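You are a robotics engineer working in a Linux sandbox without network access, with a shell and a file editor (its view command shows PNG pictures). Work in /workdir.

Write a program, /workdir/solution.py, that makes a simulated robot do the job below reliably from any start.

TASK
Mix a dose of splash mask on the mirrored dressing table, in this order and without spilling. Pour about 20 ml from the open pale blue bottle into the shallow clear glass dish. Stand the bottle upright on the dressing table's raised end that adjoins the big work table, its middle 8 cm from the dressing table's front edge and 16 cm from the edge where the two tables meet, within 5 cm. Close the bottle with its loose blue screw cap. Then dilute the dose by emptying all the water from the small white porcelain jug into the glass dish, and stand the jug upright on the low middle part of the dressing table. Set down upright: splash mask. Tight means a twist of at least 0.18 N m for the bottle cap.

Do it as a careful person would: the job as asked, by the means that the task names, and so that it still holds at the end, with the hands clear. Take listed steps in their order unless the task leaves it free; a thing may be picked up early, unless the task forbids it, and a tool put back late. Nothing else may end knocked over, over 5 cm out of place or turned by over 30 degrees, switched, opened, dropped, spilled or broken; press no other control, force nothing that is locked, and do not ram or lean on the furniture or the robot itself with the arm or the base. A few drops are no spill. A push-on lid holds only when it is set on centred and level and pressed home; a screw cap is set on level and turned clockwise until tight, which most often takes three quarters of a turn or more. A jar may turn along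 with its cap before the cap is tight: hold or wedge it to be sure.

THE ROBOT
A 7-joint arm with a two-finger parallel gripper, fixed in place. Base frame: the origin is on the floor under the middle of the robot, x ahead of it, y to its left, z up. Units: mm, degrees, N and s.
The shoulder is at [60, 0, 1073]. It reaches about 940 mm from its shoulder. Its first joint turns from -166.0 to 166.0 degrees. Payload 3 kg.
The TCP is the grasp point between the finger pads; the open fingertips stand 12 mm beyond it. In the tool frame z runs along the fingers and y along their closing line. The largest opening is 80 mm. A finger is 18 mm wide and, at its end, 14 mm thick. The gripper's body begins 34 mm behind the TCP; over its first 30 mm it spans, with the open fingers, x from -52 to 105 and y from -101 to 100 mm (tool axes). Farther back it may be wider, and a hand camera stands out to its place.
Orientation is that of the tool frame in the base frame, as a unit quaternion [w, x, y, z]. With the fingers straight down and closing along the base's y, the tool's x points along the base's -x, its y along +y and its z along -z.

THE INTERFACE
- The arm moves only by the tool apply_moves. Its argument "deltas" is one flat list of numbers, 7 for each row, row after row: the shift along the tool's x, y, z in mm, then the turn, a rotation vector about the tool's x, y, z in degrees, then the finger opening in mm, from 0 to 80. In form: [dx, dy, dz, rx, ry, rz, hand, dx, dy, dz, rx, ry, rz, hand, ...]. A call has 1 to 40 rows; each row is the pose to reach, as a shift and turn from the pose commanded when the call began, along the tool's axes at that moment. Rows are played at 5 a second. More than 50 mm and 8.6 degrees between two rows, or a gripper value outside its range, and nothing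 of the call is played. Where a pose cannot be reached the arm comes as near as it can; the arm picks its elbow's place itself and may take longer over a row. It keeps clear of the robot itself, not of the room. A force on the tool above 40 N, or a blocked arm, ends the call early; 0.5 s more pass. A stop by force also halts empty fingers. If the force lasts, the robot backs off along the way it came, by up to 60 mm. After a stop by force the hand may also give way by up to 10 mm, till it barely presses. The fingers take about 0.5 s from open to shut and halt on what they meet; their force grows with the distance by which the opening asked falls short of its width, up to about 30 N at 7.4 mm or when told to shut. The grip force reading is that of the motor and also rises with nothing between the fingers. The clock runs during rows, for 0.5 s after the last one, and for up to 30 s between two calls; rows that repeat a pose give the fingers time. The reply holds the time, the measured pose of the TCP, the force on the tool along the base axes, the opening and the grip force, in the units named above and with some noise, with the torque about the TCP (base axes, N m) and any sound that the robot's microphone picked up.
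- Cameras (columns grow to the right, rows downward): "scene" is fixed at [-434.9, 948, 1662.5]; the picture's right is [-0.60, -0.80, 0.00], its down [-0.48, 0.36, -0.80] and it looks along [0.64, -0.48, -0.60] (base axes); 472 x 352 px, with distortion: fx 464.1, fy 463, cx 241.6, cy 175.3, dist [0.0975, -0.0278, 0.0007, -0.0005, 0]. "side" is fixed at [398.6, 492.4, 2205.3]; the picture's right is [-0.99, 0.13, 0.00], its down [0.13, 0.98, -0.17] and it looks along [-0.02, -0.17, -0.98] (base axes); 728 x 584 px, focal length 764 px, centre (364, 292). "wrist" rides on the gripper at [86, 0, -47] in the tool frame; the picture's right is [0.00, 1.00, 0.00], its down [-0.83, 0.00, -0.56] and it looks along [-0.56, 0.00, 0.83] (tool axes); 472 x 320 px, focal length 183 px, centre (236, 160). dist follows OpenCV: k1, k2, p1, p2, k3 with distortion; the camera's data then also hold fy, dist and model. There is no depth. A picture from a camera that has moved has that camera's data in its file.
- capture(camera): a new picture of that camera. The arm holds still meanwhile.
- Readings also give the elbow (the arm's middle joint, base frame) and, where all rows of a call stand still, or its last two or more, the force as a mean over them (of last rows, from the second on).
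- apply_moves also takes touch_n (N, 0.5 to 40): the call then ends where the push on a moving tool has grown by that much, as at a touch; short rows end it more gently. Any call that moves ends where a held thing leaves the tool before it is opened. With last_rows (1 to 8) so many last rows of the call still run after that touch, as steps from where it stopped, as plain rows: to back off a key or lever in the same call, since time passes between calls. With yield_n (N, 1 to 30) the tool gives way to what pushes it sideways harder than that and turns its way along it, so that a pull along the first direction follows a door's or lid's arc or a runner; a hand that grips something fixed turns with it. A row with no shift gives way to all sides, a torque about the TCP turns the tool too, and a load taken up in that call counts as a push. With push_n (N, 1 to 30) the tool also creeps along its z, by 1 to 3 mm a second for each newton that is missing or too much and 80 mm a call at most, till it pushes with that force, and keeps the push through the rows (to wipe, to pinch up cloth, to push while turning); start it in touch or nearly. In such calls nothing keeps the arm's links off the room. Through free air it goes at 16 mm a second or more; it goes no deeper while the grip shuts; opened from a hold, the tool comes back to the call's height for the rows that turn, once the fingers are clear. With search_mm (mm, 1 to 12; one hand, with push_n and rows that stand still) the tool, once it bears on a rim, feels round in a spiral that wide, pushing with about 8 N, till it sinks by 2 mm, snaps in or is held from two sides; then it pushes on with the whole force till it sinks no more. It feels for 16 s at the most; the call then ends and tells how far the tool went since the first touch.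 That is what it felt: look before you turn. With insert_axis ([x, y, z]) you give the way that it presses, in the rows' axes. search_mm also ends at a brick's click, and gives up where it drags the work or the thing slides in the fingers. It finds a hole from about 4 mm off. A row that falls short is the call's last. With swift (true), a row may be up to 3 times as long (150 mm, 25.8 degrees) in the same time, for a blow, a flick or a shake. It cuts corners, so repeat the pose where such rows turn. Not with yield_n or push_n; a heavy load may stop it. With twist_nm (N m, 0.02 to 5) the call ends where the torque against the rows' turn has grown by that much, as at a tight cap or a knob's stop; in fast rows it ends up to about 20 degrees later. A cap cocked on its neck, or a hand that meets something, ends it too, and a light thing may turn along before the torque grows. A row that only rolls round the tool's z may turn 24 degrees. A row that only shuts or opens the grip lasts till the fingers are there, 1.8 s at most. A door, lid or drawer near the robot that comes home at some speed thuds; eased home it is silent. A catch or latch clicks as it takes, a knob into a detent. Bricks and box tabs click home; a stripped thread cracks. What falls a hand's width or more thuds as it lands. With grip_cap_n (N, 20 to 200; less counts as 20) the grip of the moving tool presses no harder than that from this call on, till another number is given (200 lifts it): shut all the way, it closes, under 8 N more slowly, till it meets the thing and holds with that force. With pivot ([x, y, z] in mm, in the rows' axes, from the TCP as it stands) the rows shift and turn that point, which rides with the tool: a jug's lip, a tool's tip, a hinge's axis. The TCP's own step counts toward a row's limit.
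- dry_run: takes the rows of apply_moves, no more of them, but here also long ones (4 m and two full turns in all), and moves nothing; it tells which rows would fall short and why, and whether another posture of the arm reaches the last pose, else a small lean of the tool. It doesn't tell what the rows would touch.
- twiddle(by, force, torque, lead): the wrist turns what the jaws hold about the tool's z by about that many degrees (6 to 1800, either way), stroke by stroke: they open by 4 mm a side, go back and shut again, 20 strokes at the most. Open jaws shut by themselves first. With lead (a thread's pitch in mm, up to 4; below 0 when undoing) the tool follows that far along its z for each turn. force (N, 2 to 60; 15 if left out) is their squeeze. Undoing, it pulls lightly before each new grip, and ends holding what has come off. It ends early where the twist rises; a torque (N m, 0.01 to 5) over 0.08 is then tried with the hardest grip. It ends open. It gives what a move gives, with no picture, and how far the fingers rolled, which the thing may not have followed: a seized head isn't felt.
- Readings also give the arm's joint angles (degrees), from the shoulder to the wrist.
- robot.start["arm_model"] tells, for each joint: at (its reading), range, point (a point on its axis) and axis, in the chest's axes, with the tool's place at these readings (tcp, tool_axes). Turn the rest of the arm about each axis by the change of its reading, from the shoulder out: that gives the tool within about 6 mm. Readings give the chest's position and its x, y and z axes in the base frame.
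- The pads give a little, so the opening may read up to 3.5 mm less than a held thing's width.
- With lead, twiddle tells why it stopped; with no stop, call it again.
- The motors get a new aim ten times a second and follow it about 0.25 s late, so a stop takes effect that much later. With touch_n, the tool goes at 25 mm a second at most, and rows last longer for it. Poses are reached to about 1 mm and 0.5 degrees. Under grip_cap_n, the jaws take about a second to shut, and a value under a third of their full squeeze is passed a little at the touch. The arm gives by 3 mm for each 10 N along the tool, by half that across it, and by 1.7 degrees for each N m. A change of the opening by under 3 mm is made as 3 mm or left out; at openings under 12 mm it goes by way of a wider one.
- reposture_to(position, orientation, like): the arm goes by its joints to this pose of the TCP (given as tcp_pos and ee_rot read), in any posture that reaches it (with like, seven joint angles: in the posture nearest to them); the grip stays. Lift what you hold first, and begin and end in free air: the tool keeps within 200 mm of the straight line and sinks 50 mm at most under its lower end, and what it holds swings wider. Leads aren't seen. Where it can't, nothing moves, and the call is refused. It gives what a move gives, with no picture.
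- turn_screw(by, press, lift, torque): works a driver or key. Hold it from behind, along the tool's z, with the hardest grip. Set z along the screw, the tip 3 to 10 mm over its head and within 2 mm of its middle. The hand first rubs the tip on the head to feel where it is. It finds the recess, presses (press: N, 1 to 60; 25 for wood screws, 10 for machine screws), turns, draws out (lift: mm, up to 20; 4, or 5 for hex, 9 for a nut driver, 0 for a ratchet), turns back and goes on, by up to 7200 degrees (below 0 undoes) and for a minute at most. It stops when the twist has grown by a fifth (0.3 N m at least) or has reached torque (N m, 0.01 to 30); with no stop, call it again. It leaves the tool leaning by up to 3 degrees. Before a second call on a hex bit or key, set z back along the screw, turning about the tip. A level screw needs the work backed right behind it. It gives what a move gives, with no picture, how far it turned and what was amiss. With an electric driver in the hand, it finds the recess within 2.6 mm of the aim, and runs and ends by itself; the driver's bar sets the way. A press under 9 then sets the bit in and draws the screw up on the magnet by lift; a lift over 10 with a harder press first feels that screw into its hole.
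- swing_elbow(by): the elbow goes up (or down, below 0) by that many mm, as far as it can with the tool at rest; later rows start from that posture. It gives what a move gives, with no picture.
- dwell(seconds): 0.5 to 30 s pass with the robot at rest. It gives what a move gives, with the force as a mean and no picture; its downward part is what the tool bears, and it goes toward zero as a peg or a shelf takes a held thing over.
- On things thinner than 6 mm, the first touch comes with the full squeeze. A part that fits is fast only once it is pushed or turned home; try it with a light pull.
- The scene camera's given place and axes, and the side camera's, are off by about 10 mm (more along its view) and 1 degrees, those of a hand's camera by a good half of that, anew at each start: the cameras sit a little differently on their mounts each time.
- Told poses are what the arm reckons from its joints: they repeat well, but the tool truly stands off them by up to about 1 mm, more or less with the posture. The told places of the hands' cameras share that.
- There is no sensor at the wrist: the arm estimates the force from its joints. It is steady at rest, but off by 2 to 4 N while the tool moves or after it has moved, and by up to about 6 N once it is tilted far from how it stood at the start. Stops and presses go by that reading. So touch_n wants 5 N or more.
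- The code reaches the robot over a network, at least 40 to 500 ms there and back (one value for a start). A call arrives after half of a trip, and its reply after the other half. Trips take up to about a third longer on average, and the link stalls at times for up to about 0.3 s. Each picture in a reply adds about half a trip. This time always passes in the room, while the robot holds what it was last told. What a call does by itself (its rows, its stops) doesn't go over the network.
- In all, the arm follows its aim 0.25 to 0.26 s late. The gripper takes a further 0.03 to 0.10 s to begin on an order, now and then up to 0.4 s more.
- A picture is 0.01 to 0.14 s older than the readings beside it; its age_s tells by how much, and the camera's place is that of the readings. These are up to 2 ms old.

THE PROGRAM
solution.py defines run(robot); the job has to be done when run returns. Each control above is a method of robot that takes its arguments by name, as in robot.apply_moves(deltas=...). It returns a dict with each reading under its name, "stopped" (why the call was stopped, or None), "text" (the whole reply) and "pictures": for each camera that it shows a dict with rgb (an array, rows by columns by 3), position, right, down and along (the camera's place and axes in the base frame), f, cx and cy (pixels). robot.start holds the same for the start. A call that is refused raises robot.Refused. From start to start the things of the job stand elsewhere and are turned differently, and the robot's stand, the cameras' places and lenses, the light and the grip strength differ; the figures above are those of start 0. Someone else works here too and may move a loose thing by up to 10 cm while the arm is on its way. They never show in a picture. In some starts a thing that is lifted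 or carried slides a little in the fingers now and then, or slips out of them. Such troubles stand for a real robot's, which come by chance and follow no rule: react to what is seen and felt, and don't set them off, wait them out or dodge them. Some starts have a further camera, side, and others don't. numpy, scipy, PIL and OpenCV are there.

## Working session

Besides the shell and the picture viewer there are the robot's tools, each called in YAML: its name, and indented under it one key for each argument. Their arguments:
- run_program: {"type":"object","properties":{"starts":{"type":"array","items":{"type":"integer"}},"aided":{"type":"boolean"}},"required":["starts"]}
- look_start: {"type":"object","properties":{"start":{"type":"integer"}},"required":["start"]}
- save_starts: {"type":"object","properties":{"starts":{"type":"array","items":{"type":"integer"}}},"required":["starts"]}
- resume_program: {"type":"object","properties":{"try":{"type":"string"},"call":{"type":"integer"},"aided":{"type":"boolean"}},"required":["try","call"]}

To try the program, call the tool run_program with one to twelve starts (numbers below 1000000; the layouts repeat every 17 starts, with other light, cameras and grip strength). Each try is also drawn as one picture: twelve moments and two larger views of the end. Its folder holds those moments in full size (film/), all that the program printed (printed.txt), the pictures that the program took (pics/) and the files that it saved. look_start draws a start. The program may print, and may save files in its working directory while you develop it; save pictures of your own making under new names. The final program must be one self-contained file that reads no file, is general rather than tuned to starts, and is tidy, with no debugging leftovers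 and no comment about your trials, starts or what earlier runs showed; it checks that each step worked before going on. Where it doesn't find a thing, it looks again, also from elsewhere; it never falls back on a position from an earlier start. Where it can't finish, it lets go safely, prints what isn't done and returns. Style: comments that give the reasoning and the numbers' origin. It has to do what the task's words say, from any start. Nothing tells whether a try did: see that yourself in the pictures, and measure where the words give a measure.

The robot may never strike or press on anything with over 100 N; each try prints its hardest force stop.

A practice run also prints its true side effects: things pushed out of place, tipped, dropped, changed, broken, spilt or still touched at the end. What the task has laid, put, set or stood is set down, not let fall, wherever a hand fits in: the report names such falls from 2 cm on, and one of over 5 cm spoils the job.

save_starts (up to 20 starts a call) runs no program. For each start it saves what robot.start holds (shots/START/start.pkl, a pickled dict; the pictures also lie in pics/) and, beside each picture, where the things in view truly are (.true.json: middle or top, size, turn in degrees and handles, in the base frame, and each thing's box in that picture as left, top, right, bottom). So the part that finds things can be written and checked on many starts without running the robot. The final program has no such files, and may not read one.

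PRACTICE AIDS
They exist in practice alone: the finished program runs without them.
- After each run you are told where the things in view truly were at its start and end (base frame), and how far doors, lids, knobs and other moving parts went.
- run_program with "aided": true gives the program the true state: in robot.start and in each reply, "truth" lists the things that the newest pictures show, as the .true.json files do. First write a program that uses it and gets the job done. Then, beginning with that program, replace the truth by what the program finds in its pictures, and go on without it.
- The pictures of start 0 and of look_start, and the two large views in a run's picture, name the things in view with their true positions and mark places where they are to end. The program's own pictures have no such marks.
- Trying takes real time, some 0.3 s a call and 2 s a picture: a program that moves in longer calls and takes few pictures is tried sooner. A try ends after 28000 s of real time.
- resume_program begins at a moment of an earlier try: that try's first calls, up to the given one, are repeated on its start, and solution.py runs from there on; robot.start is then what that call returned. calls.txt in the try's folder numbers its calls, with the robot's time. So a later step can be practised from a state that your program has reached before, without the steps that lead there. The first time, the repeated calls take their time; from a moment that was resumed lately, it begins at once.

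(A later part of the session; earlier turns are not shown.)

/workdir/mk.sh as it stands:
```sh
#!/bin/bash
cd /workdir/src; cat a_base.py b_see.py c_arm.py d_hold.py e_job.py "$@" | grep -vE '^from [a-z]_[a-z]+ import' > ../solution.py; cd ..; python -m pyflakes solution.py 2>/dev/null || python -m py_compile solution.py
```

```bash
cd /workdir; cat src/e_job.py; cat src/z_dev.py
```

```text
from d_hold import *
# ---------------------------------------------------------------------------------------- the job

GOAL = np.array([80, -160, HIGH])     # from the task: 8 cm from the front edge, 16 cm from the seam
STAGE = np.array([78, -655, LOW])     # free ground on the low part, between the sachet and the incense holder
BOTTLE_SIDE, JUG_SIDE = 135, 100      # where the hand is, seen from the vessel, as pouring begins
HAND_ROOM = 77                        # from the cap to the bottle: 52 of the hand, 22 of the bottle, 3 to spare
DOSE = 20
# Radius of the pool in the dish, and the millilitres that make it so wide.
GAUGE = (24, 27, 30.8, 33.2, 35, 41), (3, 6.5, 13.3, 20, 25, 50)


class Job:
    def __init__(self, robot):
        self.robot, self.arm = robot, Arm(robot)
        self.calibration = Calibration()
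        self.places = {}
        self.hold = None
        self.dish, self.dose = DISH, 0

    # Finding

    def learn(self, views):
        """Improves the camera's calibration by new views."""
        arm = self.arm
        if len(self.calibration.marks) < 20:
            for view in views:
                self.calibration.add(view)
            arm.mount = self.calibration.solve()
            for view in views + [mark[0] for mark in self.calibration.marks]:
                view.place(arm.mount, arm.origin, arm.axes)

    def survey(self):
        arm, views = self.arm, []
        for azimuths in ((80, 40, 0, -40), (-80, -120, 120)):
            for azimuth in azimuths:
                sweep = np.linspace(arm.bearing(arm.p), azimuth, 8)[1:]
                arm.through([(430 * heading(a) + 1200 * UP, a, 0) for a in sweep])
                views.append(arm.look())
            match, yaw, corner = find_table(views)
            if match > 0.47:
                break
        else:
            raise Trouble('the dressing table is not in sight')
        arm.shift_frame(yaw, corner)
        # Along the table, and then leaning: only views at different leans fix the camera's mount.
        for station in (((40, -760, 1030), -15, 0), ((60, -560, 1020), 20, 0), ((40, -330, 1030), -10, 0),
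                        ((70, -150, 1060), 40, 0), ((-30, -40, 1030), 140, 60), ((10, -290, 1020), 120, 40)):
            if station[2] == 0:
                arm.untwist()
            arm.travel(np.array(station[0], float), *station[1:])
            views.append(arm.look())
        self.learn(views)
        for _ in range(2):
            arm.shift_frame(*fit_table(views))
            for view in views:
                view.place(arm.mount, arm.origin, arm.axes)
        for thing in (BOTTLE, CAP, DISH, JUG):
            self.places[thing.name], score = search(views[4:], thing)
            note('coarse', thing, self.places[thing.name], score)

    def circle(self, spot, height):
        """Three views from over a spot, a third of a turn apart, so that the camera's errors cancel."""
        arm = self.arm
        arm.untwist()
        azimuths = arm.bearing(spot) + np.array([-75, 45, 165])
        if arm.azimuth > azimuths[1]:
            azimuths = azimuths[::-1]
        if apart(arm.p, spot) < 25 and abs(arm.lean) < 2:
            arm.go(at(spot, height), lean=0)
        else:
            arm.travel(at(spot, height), np.clip(arm.azimuth, azimuths.min(), azimuths.max()))
        views, tool = [], []
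        for azimuth in azimuths:
            arm.roll(azimuth)
            views.append(arm.look())
            tool.append(arm.measured()[0])
        self.learn(views)
        # The camera has circled the tool. Centred on the tool's readings, it finds places in their terms.
        shift = at(np.mean(tool, 0) - np.mean([view.p for view in views], 0), 0)
        for view in views:
            view.p = view.p + shift
        note('shift', shift)
        return views

    def locate(self, thing):
        """Finds a thing from close by: first where it was last seen, then all over its region."""
        x0, x1, y0, y1 = thing.region
        last = self.places[thing.name]
        spots = [last] + sorted((np.array([x, y, 0]) for x in (x0 + 50, x1 - 70) for y in np.arange(y0 + 70, y1, 140)),
                                key=lambda spot: apart(spot, last))
        visited = []
        while spots and len(visited) < 14:
            visited.append(spots.pop(0))
            views = self.circle(visited[-1], thing.hover)
            place, score = search(views, thing, visited[-1], 130)
            note('close', thing, place, score)
            if score >= thing.sure and apart(place, visited[-1]) < 15:
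                if thing is not DISH:
                    place = at(climb(lambda x: ring_score(views, x, thing.radius), at(place, thing.top), 1)[0], thing.ground)
                self.places[thing.name] = place
                note('fine', thing, place, score)
                return views
            if score >= 0.6 * thing.sure and all(apart(place, spot) >= 15 for spot in visited):
                spots.insert(0, place)
        raise Trouble(f'the {thing.name} is not to be found')

    def confirm(self, thing, views):
        """Makes sure that a thing still stands where it was found."""
        place, score = search(views, thing, self.places[thing.name], 20)
        note('last', thing, place, score)
        if score < (0.35 if thing is DISH else 0.65) * thing.sure or apart(place, self.places[thing.name]) > 8:
            raise Trouble(f'the {thing.name} is no longer where it was')

    # Taking and setting down

    def take(self, thing, width):
        """Shuts the fingers and checks by their opening that they have the thing."""
        opening = self.arm.grip(0)
        note('take', thing, opening)
        if abs(opening - width) > 3:
            raise Trouble(f'the fingers shut to {opening} mm on the {thing.name}')
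        self.hold = Hold(thing, self.arm, self.places[thing.name])

    def take_from_above(self, thing, azimuth, depth, width):
        arm, place = self.arm, self.places[thing.name]
        arm.hand = width + 26
        arm.roll(azimuth)
        arm.go(at(place, thing.top + 30), azimuth, 0)
        view = arm.look()
        view.free[:] = 1    # from so near, it shows between the fingers
        self.confirm(thing, [view])
        arm.aim(at(place, thing.top - depth), azimuth)
        self.take(thing, width)
        self.lift(10)

    def take_from_side(self, thing, azimuth, lean):
        arm, shape = self.arm, SHAPES[thing]
        along = hanging(azimuth, lean)[:, 2]
        # The jug's neck is taken short of its axis, which keeps the fingertips out of the water's way.
        grasp = self.places[thing.name] + shape.waist * UP + (8 * heading(azimuth) if thing is JUG else 0)
        arm.hand = shape.width + 30
        arm.travel(grasp - 85 * along, azimuth, lean)
        for gap in (45, 0):
            self.confirm(thing, [arm.look()])
            arm.go(grasp - gap * along, azimuth, lean, mm=15)
        self.take(thing, shape.width)
        self.lift(42)

    def lift(self, height):
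        self.arm.go(self.arm.p + height * UP, mm=8)
        self.check_hold()

    def watch_hold(self):
        """Takes a picture, makes sure that the thing is still held, and follows it if it has slid."""
        arm, hold = self.arm, self.hold
        view = arm.look()
        if arm.reply['opening'] < hold.opening - 10:
            self.places[hold.thing.name], self.hold = at(arm.p, hold.thing.ground), None
            raise Trouble(f'the {hold.thing.name} has slipped out')
        hold.follow(view)
        note('hold', hold, view, *arm.measured(), arm.reply['opening'], hold.moved, getattr(hold, 'scores', 0), hold.clear)
        return view

    def check_hold(self):
        view = self.watch_hold()
        if not self.hold.firm:
            raise Trouble(f'the {self.hold.thing.name} has slid too far in the fingers')
        return view

    def set_down(self, place, azimuth):
        """Carries the held thing over a place, sets it down by touch, lets go and backs off."""
        arm, hold = self.arm, self.hold
        arm.go(at(hold.standing(place, azimuth)[0], arm.p[2]), azimuth, mm=20, degrees=6)
        self.watch_hold()
        for _ in range(3):
            spot, _, lean = hold.standing(place, azimuth)
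            arm.go(at(spot, min(arm.p[2], spot[2] + 35)), azimuth, lean, mm=15)
            if not arm.touch_down(spot[2] - 40):
                raise Trouble(f'nothing bears the {hold.thing.name}')
            note('touched', arm.p[2] - spot[2])
            # A touch that comes early is either a thing that has slid, or the force reading's drift.
            if arm.p[2] < spot[2] + 5:
                break
            self.watch_hold()
        self.places[hold.thing.name] = at(arm.p + arm.R @ hold.foot, hold.thing.ground)
        self.let_go()

    def let_go(self):
        """Opens the fingers and draws them back along their length."""
        arm = self.arm
        arm.grip(min(80, max(arm.reply['opening'] + 28, 60)))
        self.hold = None
        arm.go(arm.p - 60 * arm.R[:, 2], mm=15)

    def free_hand(self):
        """After trouble: stands what is held on a safe place, upright, and gets the hand clear."""
        arm, hold = self.arm, self.hold
        if hold is None:
            if arm.p[2] < TRAVEL - 5:
                self.let_go()
            return
        place, azimuth = self.places[hold.thing.name], hold.azimuth
        if apart(arm.p, place) > 25:
            if hold.thing is BOTTLE:
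                place, azimuth = self.goal, BOTTLE_SIDE
            spot, _, lean = hold.standing(place + 50 * UP, azimuth)
            height = max(arm.p[2] + 20, spot[2])
            # The bottle is righted where it is, over the dish. With anything else the hand
            # first leaves the spot, or it would swing into the standing bottle.
            arm.through([(at(arm.p, height), arm.azimuth, arm.lean),
                         (at(arm.p if hold.thing is BOTTLE else spot, height), azimuth, lean)], mm=20, degrees=5)
        self.set_down(place, azimuth)

    # The steps

    def fetch_bottle(self):
        self.locate(BOTTLE)
        # Near the books the hand has to come more squarely, or its left end would meet them.
        self.take_from_side(BOTTLE, np.interp(self.places['bottle'][0], [185, 205], [150, 165]), 75)

    def gauge(self, view):
        """Millilitres in the dish. Less than about 5 make no round pool, and count as none."""
        radius = find_pool(view, self.places['dish'])
        if radius is None:
            return self.dose
        self.dish = replace(POOL, radius=radius)
        return np.interp(radius, *GAUGE)

    def pour_dose(self):
        """Pours in dips, and gauges the pool whenever it has come to rest."""
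        arm = self.arm
        self.locate(self.dish)
        self.fetch_bottle()
        hold, dish = self.hold, self.places['dish']

        def tilted(tilt):
            # The stream lands up to 20 ahead of the lip and drips fall as far behind, so the lip is over the middle.
            return hold.pouring(dish, BOTTLE_SIDE, tilt)

        def tilt_through(*tilts):
            arm.through([tilted(tilt) for tilt in tilts], mm=20, degrees=5)
            return self.check_hold()

        arm.go(at(tilted(0)[0], arm.p[2]), BOTTLE_SIDE, mm=20, degrees=5)
        self.check_hold()
        views = [tilt_through(10, 20, 30, 40, 50), tilt_through(60), tilt_through(70)]
        note('dish', DISH, *search(views, self.dish, dish, 110))
        self.confirm(self.dish, views)
        tilt = 80.0
        while self.dose < DOSE - 2:
            if tilt > 105:
                raise Trouble(f'the bottle gives no more than {self.dose:.0f} ml')
            moved = hold.moved
            arm.go(*tilted(tilt), degrees=0.5)    # any faster, and the first gush splashes
            self.watch_hold()
            if hold.moved is moved:
                self.robot.dwell(seconds=1)
            arm.go(*tilted(tilt - 4), degrees=2)
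            self.robot.dwell(seconds=1.5)
            self.dose = self.gauge(self.check_hold())
            # A degree more lets out 5 ml, and a dip to the same tilt again still gives 2.5.
            # After a pivot in the fingers the tilt is known to a degree only, so it goes back by that.
            tilt += np.clip((DOSE - self.dose - 2.5) / 5, 0.1, 1.5) if hold.moved is moved else -1
        print(f'poured {self.dose:.0f} ml')
        arm.through([tilted(tilt) for tilt in range(70, -1, -10)], mm=20, degrees=5)

    @property
    def goal(self):
        """The bottle's place. It gives way, within what the task allows, if the cap lies too near."""
        cap = self.places['cap']
        return GOAL + np.clip(HAND_ROOM + 8 - apart(GOAL, cap), 0, 40) * heading(azimuth_of(GOAL - cap))

    def stand_bottle(self):
        if self.hold:
            self.watch_hold()
            self.arm.go(*self.hold.standing(at(self.arm.p, HIGH + 35), BOTTLE_SIDE), mm=15)
            self.set_down(self.goal, BOTTLE_SIDE)
        self.locate(BOTTLE)
        bottle = self.places['bottle']
        if apart(bottle, GOAL) > 44 or apart(bottle, self.places['cap']) < HAND_ROOM:
            self.fetch_bottle()
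            self.set_down(self.goal, BOTTLE_SIDE)
            self.locate(BOTTLE)

    def put_cap_on(self):
        arm = self.arm
        self.locate(CAP)
        if apart(self.places['cap'], self.places['bottle']) < HAND_ROOM:
            self.stand_bottle()
            self.locate(CAP)
        cap = self.places['cap']
        if apart(cap, self.places['bottle']) < HAND_ROOM:
            raise Trouble('there is no room for the hand between the cap and the bottle')
        # The hand is thinnest opposite the camera, so that side faces the bottle.
        lowest = arm.bearing(cap) - 105
        azimuth = (azimuth_of(self.places['bottle'] - cap) - lowest + 25) % 360 + lowest - 25
        self.take_from_above(CAP, np.clip(azimuth, lowest, lowest + 300), 11, 24.8)
        hold = self.hold
        arm.go(at(arm.p, 990), mm=20)
        self.check_hold()
        self.locate(BOTTLE)
        mouth = at(self.places['bottle'], BOTTLE.top)
        azimuth = arm.bearing(mouth) + 190
        arm.roll(azimuth)
        self.check_hold()
        # The cap has about a millimetre of play. On the neck it sinks by 13; on the rim it does not.
        for hop in [np.zeros(3)] + [r * heading(a) for r, n in ((1.1, 6), (2.2, 12)) for a in np.arange(n) * 360 / n]:
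            place = hold.standing(mouth + hop, azimuth)[0]
            arm.aim(place + 4 * UP, azimuth)
            arm.touch_down(place[2] - 25)
            note('hop', hop, arm.p - place)
            if arm.p[2] < place[2] - 5:
                break
        else:
            raise Trouble('the cap does not go onto the neck')
        self.places['bottle'], self.hold = at(arm.p + arm.R @ hold.foot, HIGH), None

    def screw_cap(self):
        """The thread takes a turn, which is two strokes of the wrist. Pressing keeps the bottle from turning along."""
        arm, bottle = self.arm, self.places['bottle']
        azimuth = arm.bearing(bottle) + 190
        for _ in range(2):
            if arm.hand:
                arm.roll(azimuth)
                arm.aim(at(bottle, CLOSED.top - 10), azimuth)
                if abs(arm.grip(0) - 2 * CAP.radius) > 3:
                    raise Trouble('the cap is not between the fingers')
            arm.press(bottle, 11)
            arm.play(arm.rolled(-240, 12, sink=2.5))
            arm.go(at(bottle, arm.measured()[0][2]), lean=0)
            note('screwed', arm.p[2], arm.reply['force'])
            arm.grip(45)
        arm.go(at(bottle, CLOSED.top + 28), mm=15)

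    def tighten_cap(self):
        """Turns the cap with the fingertips on its top, bearing down nearly as hard as the arm allows.

        The bottle's foot holds 0.0055 N m for each newton, which makes 0.2 N m. A grip from the
        side would slide down the cap under that load. The cap yields by 14 degrees in all, so
        after 66 the bottle has long been turning along, and the twist is the most that there is.
        """
        arm, bottle = self.arm, self.places['bottle']
        azimuth, turned = arm.bearing(bottle) + 130, 0
        arm.roll(azimuth)
        arm.grip(15)
        for _ in range(12):    # the arm backs off whenever the push passes 40 N
            arm.aim(at(bottle, CLOSED.top + 19), azimuth)
            arm.press(bottle, 35)
            height = arm.measured()[0][2] - 12    # of the fingertips
            if abs(height - CLOSED.top) > 2.5:
                raise Trouble(f'the top of the cap is at {height:.0f}, so it is not screwed home')
            while turned < 66 and not arm.bear(bottle, 38, 0.5, -3):
                turned += 3
                note('tighten', arm.reply['force'], arm.measured()[0], None)
            arm.go(at(bottle, CLOSED.top + 12), lean=0, mm=4)
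            arm.go(at(bottle, CLOSED.top + 30))
            if turned >= 66:
                note('shot', arm.look())
                return
        raise Trouble('the arm does not keep up the push that makes the cap tight')

    def close_bottle(self):
        if self.arm.hand:    # the cap has been let go of
            self.locate(CLOSED)
        self.screw_cap()
        self.tighten_cap()

    def fetch_jug(self):
        """Brings the jug onto free ground with its spout toward the dish, and takes it by the neck there."""
        arm = self.arm
        for _ in range(4):
            views = self.locate(JUG)
            jug = self.places['jug']
            handle = find_handle(views, jug)
            note('handle', handle)
            swing = (JUG_SIDE - handle + 180) % 360 - 180
            if apart(jug, STAGE) < 20 and abs(swing) < 10:
                return self.take_from_side(JUG, JUG_SIDE - swing, 78)
            # The fingers close across the handle's line, with the camera on or opposite the handle's side.
            middle = arm.bearing(jug) + 45
            start = (handle + swing / 2 - middle + 90) % 180 + middle - 90 - swing / 2
            self.take_from_above(JUG, start, 6.5, 36.5)
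            # Along the front edge the way is free.
            arm.through([self.hold.standing(at(spot, LOW + 10), start) for spot in ((70, jug[1]), STAGE)], mm=15)
            self.places['jug'] = STAGE
            self.set_down(STAGE, start + swing)
        raise Trouble('the jug does not stay where it is put')

    def empty_jug(self):
        arm = self.arm
        self.locate(self.dish)
        self.fetch_jug()
        hold, dish = self.hold, self.places['dish']

        def tilted(tilt):
            # The jug tilts as it comes, so that the hand is overhead by the time it is near the bottle.
            # The stream's reach is greatest at first, when the jug is fullest.
            short = np.interp(tilt, [0, 20, 40, 55, 65, 75, 90, 140], [-260, -190, -120, -60, -25, -5, 4, 0])
            return hold.pouring(dish + short * heading(JUG_SIDE), JUG_SIDE, tilt)

        for tilts in ((0, 20), (40, 55), (65, 75)):
            arm.through([tilted(tilt) for tilt in tilts], mm=20, degrees=5)
            view = self.check_hold()
        self.confirm(self.dish, [view])
        # The water leaves between 85 and 140 degrees.
        for tilt in range(80, 151, 10):
            arm.through([tilted(tilt - 5), tilted(tilt)], degrees=1.3)
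            self.watch_hold()
        self.robot.dwell(seconds=3)
        self.watch_hold()
        arm.through([tilted(tilt) for tilt in (140, 120, 105, 90, 78)], mm=20, degrees=5)
        mixture = self.gauge(self.watch_hold())
        for tilts in ((65, 55, 40), (20, 0)):
            arm.through([tilted(tilt) for tilt in tilts], mm=20, degrees=5)
            self.watch_hold()
        if mixture < self.dose + 5:
            raise Trouble('no water is seen to have come into the dish')

    def stand_jug(self):
        if self.hold:
            self.set_down(STAGE, JUG_SIDE)
        self.locate(JUG)

    def look_over(self):
        self.locate(CLOSED)
        if apart(self.places['bottle'], GOAL) > 48:
            raise Trouble('the bottle is not at its place')
        self.arm.go(at(self.arm.p, TRAVEL + 30))


def attempt(robot, step, name):
    try:
        step()
        return True
    except (Trouble, robot.Refused) as trouble:
        print(f'trouble with {name}: {trouble}')
        note('trouble', str(trouble))
        return False


def run(robot):
    job = Job(robot)
    steps = [(job.survey, 'finding the table'), (job.pour_dose, 'pouring the dose'),
             (job.stand_bottle, 'standing the bottle at its place'), (job.put_cap_on, 'putting the cap on'),
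             (job.close_bottle, 'screwing it tight'), (job.empty_jug, 'emptying the jug'),
             (job.stand_jug, 'standing the jug'), (job.look_over, 'the last check')]
    failures = 0
    while steps and failures < 4:
        if attempt(robot, *steps[0]):
            steps, failures = steps[1:], 0
            continue
        failures += 1
        # A step begins anew with an empty hand, or not at all.
        if not any(attempt(robot, job.free_hand, 'freeing the hand') for _ in range(3)) and job.hold:
            print(f'the {job.hold.thing.name} is still in the hand, for there is no safe way to set it down')
            break
    print('not done: ' + ', '.join(name for _, name in steps) if steps else 'done')

# ======== development wrapper
import pickle, time, traceback
LOG = []
NAMES = {'bottle': 'splash mask bottle', 'cap': 'bottle cap', 'dish': 'crystal dish', 'jug': 'small porcelain jug'}
class Spy:
    def __init__(s, robot):
        s.robot, s.start, s.Refused, s.n, s.T = robot, robot.start, robot.Refused, 0, {}
        s.see(robot.start); s.last = robot.start
    def see(s, r):
        s.T.update({t['name']: t for t in r.get('truth', [])})
    def __getattr__(s, name):
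        def call(**k):
            r = getattr(s.robot, name)(**k); s.n += 1; s.see(r)
            if 'tcp_pos' in r: s.last = r
            e = {a: b for a, b in r.items() if a not in ('truth', 'pictures')}
            e['truth'] = {t['name']: t for t in r.get('truth', [])}
            if r.get('pictures') and name == 'capture': e['picture'] = list(r['pictures'].values())[0]
            LOG.append(('call', s.n, name, {a: b for a, b in k.items() if a != 'deltas'}, e))
            return r
        return call
def note(tag, *a):
    arm = JOB.arm
    def plain(x):
        if isinstance(x, Thing): return x.name
        if isinstance(x, Hold): return dict(thing=x.thing.name, foot=x.foot.copy(), upright=x.upright, opening=x.opening)
        if isinstance(x, View): return None
        return x
    LOG.append(('note', SPY.n, tag, [plain(x) for x in a], dict(origin=arm.origin, axes=arm.axes, mount=arm.mount.copy(), T=dict(SPY.T))))
_init = Job.__init__
def _spy_init(self, robot):
    global JOB
    JOB = self; _init(self, robot)
Job.__init__ = _spy_init
_run = run
def run(robot):
    global SPY
    SPY = Spy(robot)
    try:
        (DEV if 'DEV' in globals() else _run)(SPY)
    except Exception:
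        print(traceback.format_exc()[-900:])
    pickle.dump(({k: v for k, v in robot.start.items()}, LOG), open('log.pkl', 'wb'))
```

```bash
cd /workdir; ./mk.sh z_dev.py; ls runs | tail -5; cat an.py | head -60
```

```text
034_start45
034_start46
034_start47
034_start48
034_start49
import pickle,sys,glob,numpy as np
sys.path.insert(0,'src')
from d_hold import *
NAMES = {'bottle': 'splash mask bottle', 'cap': 'bottle cap', 'dish': 'crystal dish', 'jug': 'small porcelain jug'}
np.set_printoptions(suppress=True,precision=1,linewidth=200)
def load(d): return pickle.load(open(d+'/log.pkl','rb'))
def true_place(T,n,ctx):
    t=T.get(NAMES[n])
    if not t: return np.full(3,np.nan)
    c=np.array(t['centre'])
    if n=='jug': c=c+5.5*heading(t['yaw'])
    return ctx['axes'].T@(c-ctx['origin'])
def pose(e,ctx):
    w,*x=e['ee_rot']; return ctx['axes'].T@(np.array(e['tcp_pos'])-ctx['origin']), ctx['axes'].T@Rotation.from_quat(x+[w]).as_matrix()
def fmt(x):
    if isinstance(x,(float,np.floating)): return '%.2f'%x
    if isinstance(x,(list,tuple)): return '['+' '.join(fmt(y) for y in x)+']'
    return str(x)[:70]
def show(d,tags=None):
    st,L=load(d); print('==',d); clock=0
    for e in L:
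        if e[0]=='call':
            r=e[4]; clock=r.get('clock',clock)
            if (not tags or 'stop' in tags) and ((r['stopped'] and 'touch_n' not in e[3]) or 'out of reach' in r['text']): print(e[1],'STOP',r['stopped'],[l for l in r['text'].split('\n') if 'reach' in l],r.get('joint angles'))
            continue
        _,n,tag,a,ctx=e; T=ctx['T']
        if tags and tag not in tags: continue
        s=f'{n} {clock:.0f}s {tag} '
        if tag in('coarse','close','fine','last','dish'):
            s+=f'{a[0]} {a[1][:2]} err {(a[1]-true_place(T,a[0],ctx))[:2]} score {a[2]:.2f}'
        elif tag=='hold':
            h,_,p,R,o=a[:5]; t=T.get(NAMES[h['thing']]); th={'bottle':BOTTLE,'jug':JUG,'cap':CAP}[h['thing']]
            A=hanging(180,h['upright']).T; c=h['foot']+A@[5.5 if h['thing']=='jug' and h['upright']>40 else 0,0,th.height/2]
            if t:
                tc=ctx['axes'].T@(np.array(t['centre'])-ctx['origin'])
                if h['thing']=='jug': tc=true_place(T,'jug',ctx) if h['upright']<40 else tc; c=h['foot']+A@[-5.5 if h['upright']>40 else 0,0,th.height/2]
                s+=f"{h['thing']} true-belief {R.T@(tc-p)-c} tilt {t['tilt']} belief {np.degrees(np.arccos((R@A)[2,2])):.1f} open {o} "+' '.join(fmt(x) for x in a[5:])
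        elif tag=='shot':
            b,c=T[NAMES['bottle']],T[NAMES['cap']]; s+=f"{b['centre']} {c['centre']} yaw {c['yaw']} rel {(c['yaw']-b['yaw']+180)%360-180} tilt {b['tilt']}"
        elif tag=='handle':
            s+=f"{a[0]} true {(T[NAMES['jug']]['yaw']+180-azimuth_of(ctx['axes'][:,0])+180)%360-180:.0f}"
        else: s+=' '.join(fmt(x) for x in a)
        print(s)
def views_of(L,nums,ctx=None):
    if ctx is None: ctx=[e[4] for e in L if e[0]=='note'][-1]
    return [View(e[4]['picture']).place(ctx['mount'],ctx['origin'],ctx['axes']) for e in L if e[0]=='call' and e[1] in nums and 'picture' in e[4]]
if __name__=='__main__':
    for d in sorted(glob.glob('runs/'+sys.argv[1])): show(d,sys.argv[2:] or None)
```

run_program:
  starts: [16,50,51,52]
  aided: true

```text
start 16: the program ran to its end; ended at 558 s after 323 calls; force stops 0; side effects: none; picture: runs/035_start16/film.png
truly, at the start (base frame, mm): splash mask bottle middle [281.0, 706.0, 867.0], turned 153.0 degrees; crystal dish middle [358.0, 468.0, 770.0], turned 107.0 degrees; dressing table book end top [247.0, 601.0, 800.0], turned -135.0 degrees; small porcelain jug middle [640.0, 202.0, 795.0], turned -135.0 degrees; dressing table top top [629.0, 375.0, 754.0], turned -135.0 degrees; bottle cap middle [205.0, 629.0, 815.0], turned -135.0 degrees; bamboo stirrer middle [57.0, 707.0, 803.0], turned 48.0 degrees; mask brush middle [10.0, 739.0, 804.0], turned 41.0 degrees
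truly, at the end (base frame, mm): splash mask bottle middle [273.0, 571.0, 867.0], turned -57.0 degrees; crystal dish middle [358.0, 468.0, 770.0], turned 107.0 degrees; dressing table book end top [247.0, 601.0, 800.0], turned -135.0 degrees; small porcelain jug middle [617.0, 224.0, 795.0], turned -37.0 degrees; dressing table top top [629.0, 375.0, 754.0], turned -135.0 degrees; bottle cap middle [273.0, 571.0, 932.0], turned -33.0 degrees; jar lid middle [352.0, 660.0, 829.0], turned -45.0 degrees; small glass jar middle [352.0, 660.0, 816.0], turned -45.0 degrees; book cover middle [423.0, 762.0, 886.0], turned to -0.0 degrees (shut 0.0, open 175.0); black hardback book middle [422.0, 761.0, 878.0], turned -135.0 degrees; green hardback book middle [412.0, 770.0, 852.0], turned -135.0 degrees; jar lid middle [159.0, 781.0, 839.0], turned -45.0 degrees; gold bead bracelet middle [520.0, 624.0, 839.0], turned -95.0 degrees; beige paperback book middle [412.0, 771.0, 825.0], turned -136.0 degrees; clay mask jar middle [159.0, 781.0, 821.0], turned -45.0 degrees; white paperback book middle [406.0, 769.0, 809.0], turned -134.0 degrees
truly, parts that move: dressing table top right drawer slides from 0 (shut) to 273 (open) mm: 0 at the start, 0 to 0 on the way, 0 at the end; dressing table wide drawer slides from 0 (shut) to 257 (open) mm: 0 at the start, 0 to 0 on the way, 0 at the end; floss case lid turns from 0 (shut) to 115 (open) degrees: -0 at the start, -0 to -0 on the way, -0 at the end; book cover turns from 0 (shut) to 175 (open) degrees: -0 at the start, -0 to -0 on the way, -0 at the end; dressing table top left drawer slides from 0 (shut) to 273 (open) mm: 0 at the start, 0 to 0 on the way, 0 at the end; jewelry box top drawer slides from 0 (shut) to 95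 (open) mm: 0 at the start, 0 to 0 on the way, 0 at the end
poured 19 ml
done

start 50: the program ran to its end; ended at 624 s after 342 calls; force stops 0; side effects: none; picture: runs/035_start50/film.png
truly, at the start (base frame, mm): splash mask bottle middle [281.0, 706.0, 867.0], turned 153.0 degrees; crystal dish middle [358.0, 468.0, 770.0], turned 107.0 degrees; dressing table book end top [247.0, 601.0, 800.0], turned -135.0 degrees; small porcelain jug middle [640.0, 202.0, 795.0], turned -135.0 degrees; dressing table top top [629.0, 375.0, 754.0], turned -135.0 degrees; bottle cap middle [205.0, 629.0, 815.0], turned -135.0 degrees; bamboo stirrer middle [57.0, 707.0, 803.0], turned 48.0 degrees; mask brush middle [10.0, 739.0, 804.0], turned 41.0 degrees; jar lid middle [159.0, 781.0, 839.0], turned -45.0 degrees
truly, at the end (base frame, mm): splash mask bottle middle [273.0, 572.0, 867.0], turned -57.0 degrees; crystal dish middle [358.0, 468.0, 770.0], turned 107.0 degrees; dressing table book end top [247.0, 601.0, 800.0], turned -135.0 degrees; small porcelain jug middle [615.0, 226.0, 795.0], turned -37.0 degrees; dressing table top top [629.0, 375.0, 754.0], turned -135.0 degrees; bottle cap middle [273.0, 572.0, 932.0], turned -33.0 degrees; jar lid middle [352.0, 660.0, 829.0], turned -45.0 degrees; small glass jar middle [352.0, 660.0, 816.0], turned -45.0 degrees; book cover middle [423.0, 762.0, 886.0], turned to -0.0 degrees (shut 0.0, open 175.0); black hardback book middle [422.0, 761.0, 878.0], turned -135.0 degrees; green hardback book middle [412.0, 770.0, 852.0], turned -135.0 degrees; jar lid middle [159.0, 781.0, 839.0], turned -45.0 degrees; gold bead bracelet middle [520.0, 624.0, 839.0], turned -95.0 degrees;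 beige paperback book middle [412.0, 772.0, 825.0], turned -135.0 degrees; clay mask jar middle [159.0, 781.0, 821.0], turned -45.0 degrees; white paperback book middle [406.0, 770.0, 809.0], turned -134.0 degrees
truly, parts that move: dressing table top right drawer slides from 0 (shut) to 273 (open) mm: 0 at the start, 0 to 0 on the way, 0 at the end; dressing table wide drawer slides from 0 (shut) to 257 (open) mm: 0 at the start, 0 to 0 on the way, 0 at the end; floss case lid turns from 0 (shut) to 115 (open) degrees: -0 at the start, -0 to -0 on the way, -0 at the end; book cover turns from 0 (shut) to 175 (open) degrees: -0 at the start, -0 to -0 on the way, -0 at the end; dressing table top left drawer slides from 0 (shut) to 273 (open) mm: 0 at the start, 0 to 0 on the way, 0 at the end; jewelry box top drawer slides from 0 (shut) to 95 (open) mm: 0 at the start, 0 to 0 on the way, 0 at the end
poured 20 ml
done

start 51: the program ran to its end; ended at 479 s after 325 calls; force stops 0; side effects: none; picture: runs/035_start51/film.png
truly, at the start (base frame, mm): splash mask bottle middle [354.0, 571.0, 867.0], turned 102.0 degrees; crystal dish middle [334.0, 422.0, 770.0], turned 141.0 degrees; dressing table book end top [212.0, 566.0, 800.0], turned -135.0 degrees; small porcelain jug middle [662.0, 83.0, 795.0], turned 124.0 degrees; dressing table top top [594.0, 339.0, 754.0], turned -135.0 degrees; jar lid middle [451.0, 466.0, 774.0], turned -45.0 degrees; flower stopper middle [583.0, 465.0, 851.0], turned -83.0 degrees; torn mask sachet middle [470.0, 336.0, 758.0], its own corners [[565.0, 340.0, 757.0], [480.0, 431.0, 757.0], [377.0, 334.0, 760.0], [461.0, 242.0, 759.0]], 100% lying open; used backing paper middle [490.0,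 351.0, 763.0], its own corners [[416.0, 335.0, 764.0], [425.0, 347.0, 764.0], [519.0, 306.0, 765.0], [509.0, 294.0, 761.0]], 58% lying open; gold beaded ring middle [515.0, 532.0, 837.0], turned -135.0 degrees; black jar middle [451.0, 466.0, 766.0], turned -45.0 degrees; purple stone middle [548.0, 572.0, 888.0], turned -111.0 degrees; gold bead bracelet middle [485.0, 588.0, 839.0], turned -95.0 degrees; floss case lid middle [524.0, 477.0, 783.0], turned to -0.0 degrees (shut 0.0, open 115.0); jar lid middle [316.0, 625.0, 829.0], turned -45.0 degrees; silver beaded ring middle [515.0, 532.0, 801.0], turned -135.0 degrees
truly, at the end (base frame, mm): splash mask bottle middle [236.0, 535.0, 867.0], turned -110.0 degrees; crystal dish middle [334.0, 422.0, 770.0], turned 141.0 degrees; dressing table book end top [212.0, 566.0, 800.0], turned -135.0 degrees; small porcelain jug middle [581.0, 188.0, 795.0], turned -36.0 degrees; dressing table top top [594.0, 339.0, 754.0], turned -135.0 degrees; bottle cap middle [236.0, 535.0, 932.0], turned -34.0 degrees; jar lid middle [316.0, 625.0, 829.0], turned -45.0 degrees; small glass jar middle [316.0, 625.0, 816.0], turned -45.0 degrees; book cover middle [388.0, 726.0, 886.0], turned to -0.0 degrees (shut 0.0, open 175.0); black hardback book middle [387.0, 725.0, 878.0], turned -135.0 degrees; green hardback book middle [377.0, 735.0, 852.0], turned -135.0 degrees; jar lid middle [124.0, 746.0, 839.0], turned -45.0 degrees; gold bead bracelet middle [485.0, 588.0, 839.0], turned -95.0 degrees; beige paperback book middle [376.0, 736.0, 825.0], turned -136.0 degrees; clay mask jar middle [124.0, 746.0, 821.0], turned -45.0 degrees; white paperback book middle [371.0, 734.0, 809.0], turned -134.0 degrees
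truly, parts that move: floss case lid turns from 0 (shut) to 115 (open) degrees: -0 at the start, -0 to -0 on the way, -0 at the end; dressing table top right drawer slides from 0 (shut) to 273 (open) mm: 0 at the start, 0 to 0 on the way, 0 at the end; dressing table wide drawer slides from 0 (shut) to 257 (open) mm: 0 at the start, 0 to 0 on the way, 0 at the end; book cover turns from 0 (shut) to 175 (open) degrees: -0 at the start, -0 to -0 on the way, -0 at the end; dressing table top left drawer slides from 0 (shut) to 273 (open) mm: 0 at the start, 0 to 0 on the way, 0 at the end; jewelry box top drawer slides from 0 (shut) to 95 (open) mm: 0 at the start, 0 to 0 on the way, 0 at the end; dressing table second right drawer slides from 0 (shut) to 273 (open) mm: 0 at the start, 0 to 0 on the way, 0 at the end
poured 18 ml
done

start 52: the program ran to its end; ended at 480 s after 339 calls; force stops 1, the hardest at 40 N; side effects: none; picture: runs/035_start52/film.png
truly, at the start (base frame, mm): splash mask bottle middle [379.0, 663.0, 867.0], turned -135.0 degrees; crystal dish middle [367.0, 544.0, 770.0], turned -62.0 degrees; dressing table book end top [247.0, 672.0, 800.0], turned -135.0 degrees; small porcelain jug middle [650.0, 233.0, 795.0], turned -114.0 degrees; dressing table top top [629.0, 446.0, 754.0], turned -135.0 degrees; torn-off sachet strip middle [616.0, 384.0, 754.0], its own corners [[634.0, 432.0, 754.0], [573.0, 345.0, 754.0], [588.0, 327.0, 754.0], [660.0, 429.0, 754.0]], 100% lying open; torn mask sachet middle [506.0, 442.0, 758.0], its own corners [[601.0, 446.0, 757.0], [515.0, 537.0, 757.0], [413.0, 440.0, 760.0], [496.0, 349.0, 759.0]], 100% lying open
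truly, at the end (base frame, mm): splash mask bottle middle [272.0, 640.0, 867.0], turned 12.0 degrees; crystal dish middle [367.0, 544.0, 770.0], turned -62.0 degrees; dressing table book end top [247.0, 672.0, 800.0], turned -135.0 degrees; small porcelain jug middle [615.0, 294.0, 795.0], turned -34.0 degrees; dressing table top top [629.0, 446.0, 754.0], turned -135.0 degrees; bottle cap middle [272.0, 640.0, 932.0], turned -34.0 degrees; jar lid middle [352.0, 731.0, 829.0], turned -45.0 degrees; small glass jar middle [352.0, 731.0, 816.0], turned -45.0 degrees; book cover middle [423.0, 832.0, 886.0], turned to -0.0 degrees (shut 0.0, open 175.0); black hardback book middle [422.0, 832.0, 878.0], turned -135.0 degrees; green hardback book middle [412.0, 841.0, 852.0], turned -135.0 degrees; jar lid middle [159.0, 852.0, 839.0], turned -45.0 degrees; gold bead bracelet middle [520.0, 694.0, 839.0], turned -95.0 degrees; beige paperback book middle [412.0, 842.0, 825.0], turned -135.0 degrees; clay mask jar middle [159.0, 852.0, 821.0], turned -45.0 degrees; white paperback book middle [406.0, 840.0, 809.0], turned -134.0 degrees
truly, parts that move: dressing table top right drawer slides from 0 (shut) to 273 (open) mm: 0 at the start, 0 to 0 on the way, 0 at the end; floss case lid turns from 0 (shut) to 115 (open) degrees: -0 at the start, -0 to -0 on the way, -0 at the end; book cover turns from 0 (shut) to 175 (open) degrees: -0 at the start, -0 to -0 on the way, -0 at the end; dressing table top left drawer slides from 0 (shut) to 273 (open) mm: 0 at the start, 0 to 0 on the way, 0 at the end; jewelry box top drawer slides from 0 (shut) to 95 (open) mm: 0 at the start, 0 to 0 on the way, 0 at the end; dressing table wide drawer slides from 0 (shut) to 257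 (open) mm: 0 at the start, 0 to 0 on the way, 0 at the end
poured 19 ml
done
```

```bash
cd /workdir; cat src/x_tip.py src/x_comp.py; grep -l turn_screw *.py old/* src*/* 2>/dev/null; grep -l twiddle *.py old/* src*/* 2>/dev/null; python an.py '035*' shot trouble stop; ls runs | tr '\n' ' '
```

```text
def DEV(robot):
    job = Job(robot); arm = job.arm
    arm.hand = 45; arm.play([(arm.p, arm.R)])
    arm.play([(arm.p + 20 * UP, arm.R), (arm.p + 40 * UP, arm.R)] + [(arm.p + 45 * UP, arm.R)] * 3); arm.p, arm.R = arm.measured()
    az0 = arm.bearing(arm.p) + 130; out = []
    def T(n): return SPY.T[NAMES[n]]
    def rel(): return (T('cap')['yaw'] - T('bottle')['yaw'] + 180) % 360 - 180
    for F, opening in ((0, 19), (18, 19), (28, 19), (37.5, 19), (0, 19), (37.5, 21.5), (37.5, 15)):
        c = np.array(T('cap')['centre']); arm.hand = 45
        arm.play(arm.path([(at(c, 975), arm.azimuth, 0)], 20, 8)); arm.roll(az0 + 10); arm.roll(az0)
        arm.grip(opening); arm.play(arm.path([(at(c, 963), az0, 0)], 4, 8))
        if F:
            for _ in range(12):
                arm.play([(arm.p, arm.R)] * 3); push = arm.reply['force'][2]
                if push > F - 1.2: break
                arm.play([(arm.p - max(1.1, min(7, 0.42 * (F - push))) * UP, arm.R)])
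        D = []; y0 = T('cap')['yaw']
        for k in range(30):
            s = arm.play([(arm.p, arm.R @ turn([0, 0, 3]))]); r = arm.reply
            D.append([r['ft_torque'][2], *r['force'], r['tcp_pos'][2], rel(), (y0 - T('cap')['yaw']) % 360, T('bottle')['tilt'], arm.measured()[1][2, 0] * 57.3, arm.measured()[1][2, 1] * 57.3])
            if s: print('stop', s[:60]); break
        D = np.array(D); out.append(D)
        print(F, opening, arm.reply['opening'], D[6:].mean(0).round(3), 'rel', D[::4, 5], 'turned', D[-1, 6], np.array(T('cap')['centre']) - c)
        arm.play(arm.path([(at(arm.p, 975), arm.azimuth, 0)], 4, 8))
    pickle.dump(out, open('out.pkl', 'wb'))
np.set_printoptions(suppress=True, linewidth=200)

def DEV(robot):
    job = Job(robot); arm = job.arm
    arm.hand = 45; arm.play([(arm.p, arm.R)])
    arm.play([(arm.p + 20 * UP, arm.R), (arm.p + 40 * UP, arm.R)] + [(arm.p + 45 * UP, arm.R)] * 3); arm.p, arm.R = arm.measured()
    az0 = arm.bearing(arm.p) + 100; out = []
    def T(n): return SPY.T[NAMES[n]]
    def rel(): return (T('cap')['yaw'] - T('bottle')['yaw'] + 180) % 360 - 180
    for F, mode in ((38, 'tight'), (26, 'alt'), (0, 'alt'), (13, 'alt')):
        c = np.array(T('cap')['centre']); arm.hand = 45
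        arm.play(arm.path([(at(c, 975), arm.azimuth, 0)], 20, 8)); arm.roll(az0)
        arm.grip(15); arm.play(arm.path([(at(c, 963), az0, 0)], 4, 8))
        if F:
            for _ in range(12):
                arm.play([(arm.p, arm.R)] * 3); push = arm.reply['force'][2]
                if push > F - 1.2: break
                arm.play([(arm.p - max(1.1, min(7, 0.42 * (F - push))) * UP, arm.R)])
        if mode == 'tight':
            print(arm.play(arm.rolled(-90, 3)), rel())
        else:
            D = []
            for k in range(120):
                sign = 1 - 2 * (k % 2); y0 = T('bottle')['yaw']
                s = arm.play([(arm.p, arm.R @ turn([0, 0, 4 * sign]))]); r = arm.reply
                lag = Rotation.from_matrix(arm.measured()[1].T @ arm.R).as_rotvec(degrees=True)
                D.append([r['ft_torque'][2], lag[2], *r['force'], T('bottle')['yaw'] - y0])
                if s: print('stop', s[:60]); break
            D = np.array(D)
            print(F, D.mean(0).round(2), 'half diff', ((D[2::2].mean(0) - D[3::2].mean(0)) / 2).round(3), 'sd', D[2::2].std(0).round(2), rel())
            arm.play([(arm.p, arm.R @ turn([0, 0, 4]))]); W = []
            for k in range(8):
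                r = arm.reply; W.append((r['ft_torque'][2], Rotation.from_matrix(arm.measured()[1].T @ arm.R).as_rotvec(degrees=True)[2]))
                arm.reply = robot.dwell(seconds=0.5 + k)
            print(np.array(W).T.round(2))
        arm.play(arm.path([(at(arm.p, 975), arm.azimuth, 0)], 4, 8))
np.set_printoptions(suppress=True, linewidth=200)
e9.py
== runs/035_start16
218 371s shot [273.0, 571.0, 867.0] [273.0, 571.0, 932.0] yaw -33.0 rel 24.0 tilt 0
== runs/035_start50
237 429s shot [273.0, 572.0, 867.0] [273.0, 572.0, 932.0] yaw -33.0 rel 24.0 tilt 0
== runs/035_start51
222 326s shot [236.0, 535.0, 867.0] [236.0, 535.0, 932.0] yaw -34.0 rel 76.0 tilt 0
== runs/035_start52
207 STOP stopped in row 1: the force on the tool passed its limit at 40 N (the readings are from after the stop); the commanded pose is now the measured one [] [53.1, 30.9, 22.1, 94.1, -13.0, 57.7, -80.7]
231 326s shot [272.0, 640.0, 867.0] [272.0, 640.0, 932.0] yaw -34.0 rel -46.0 tilt 0
003_start4 004_start4 005_start4 006_start4 007_start4 008_start4 009_start4 010_start4 011_start4 012_start4 013_start4 014_start4 015_start4 016_start4 017_start0 017_start1 017_start2 017_start3 017_start5 017_start6 017_start7 017_start8 017_start9 018_start10 018_start11 018_start12 018_start13 018_start14 018_start15 018_start16 018_start21 018_start25 019_start4 020_start0 020_start4 021_start0 022_start4 023_start4 024_start4 025_start4 026_start4 027_start1 027_start2 027_start3 027_start5 027_start6 027_start7 028_start10 028_start11 028_start12 028_start13 028_start8 028_start9 029_start0 029_start4 030_start0 030_start1 030_start2 030_start3 030_start5 030_start7 031_start14 031_start3 032_start1 032_start14 032_start15 032_start16 033_start16 033_start34 033_start35 033_start36 033_start37 033_start38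 034_start16 034_start39 034_start40 034_start41 034_start42 034_start43 034_start44 034_start45 034_start46 034_start47 034_start48 034_start49 035_start16 035_start50 035_start51 035_start52 
```

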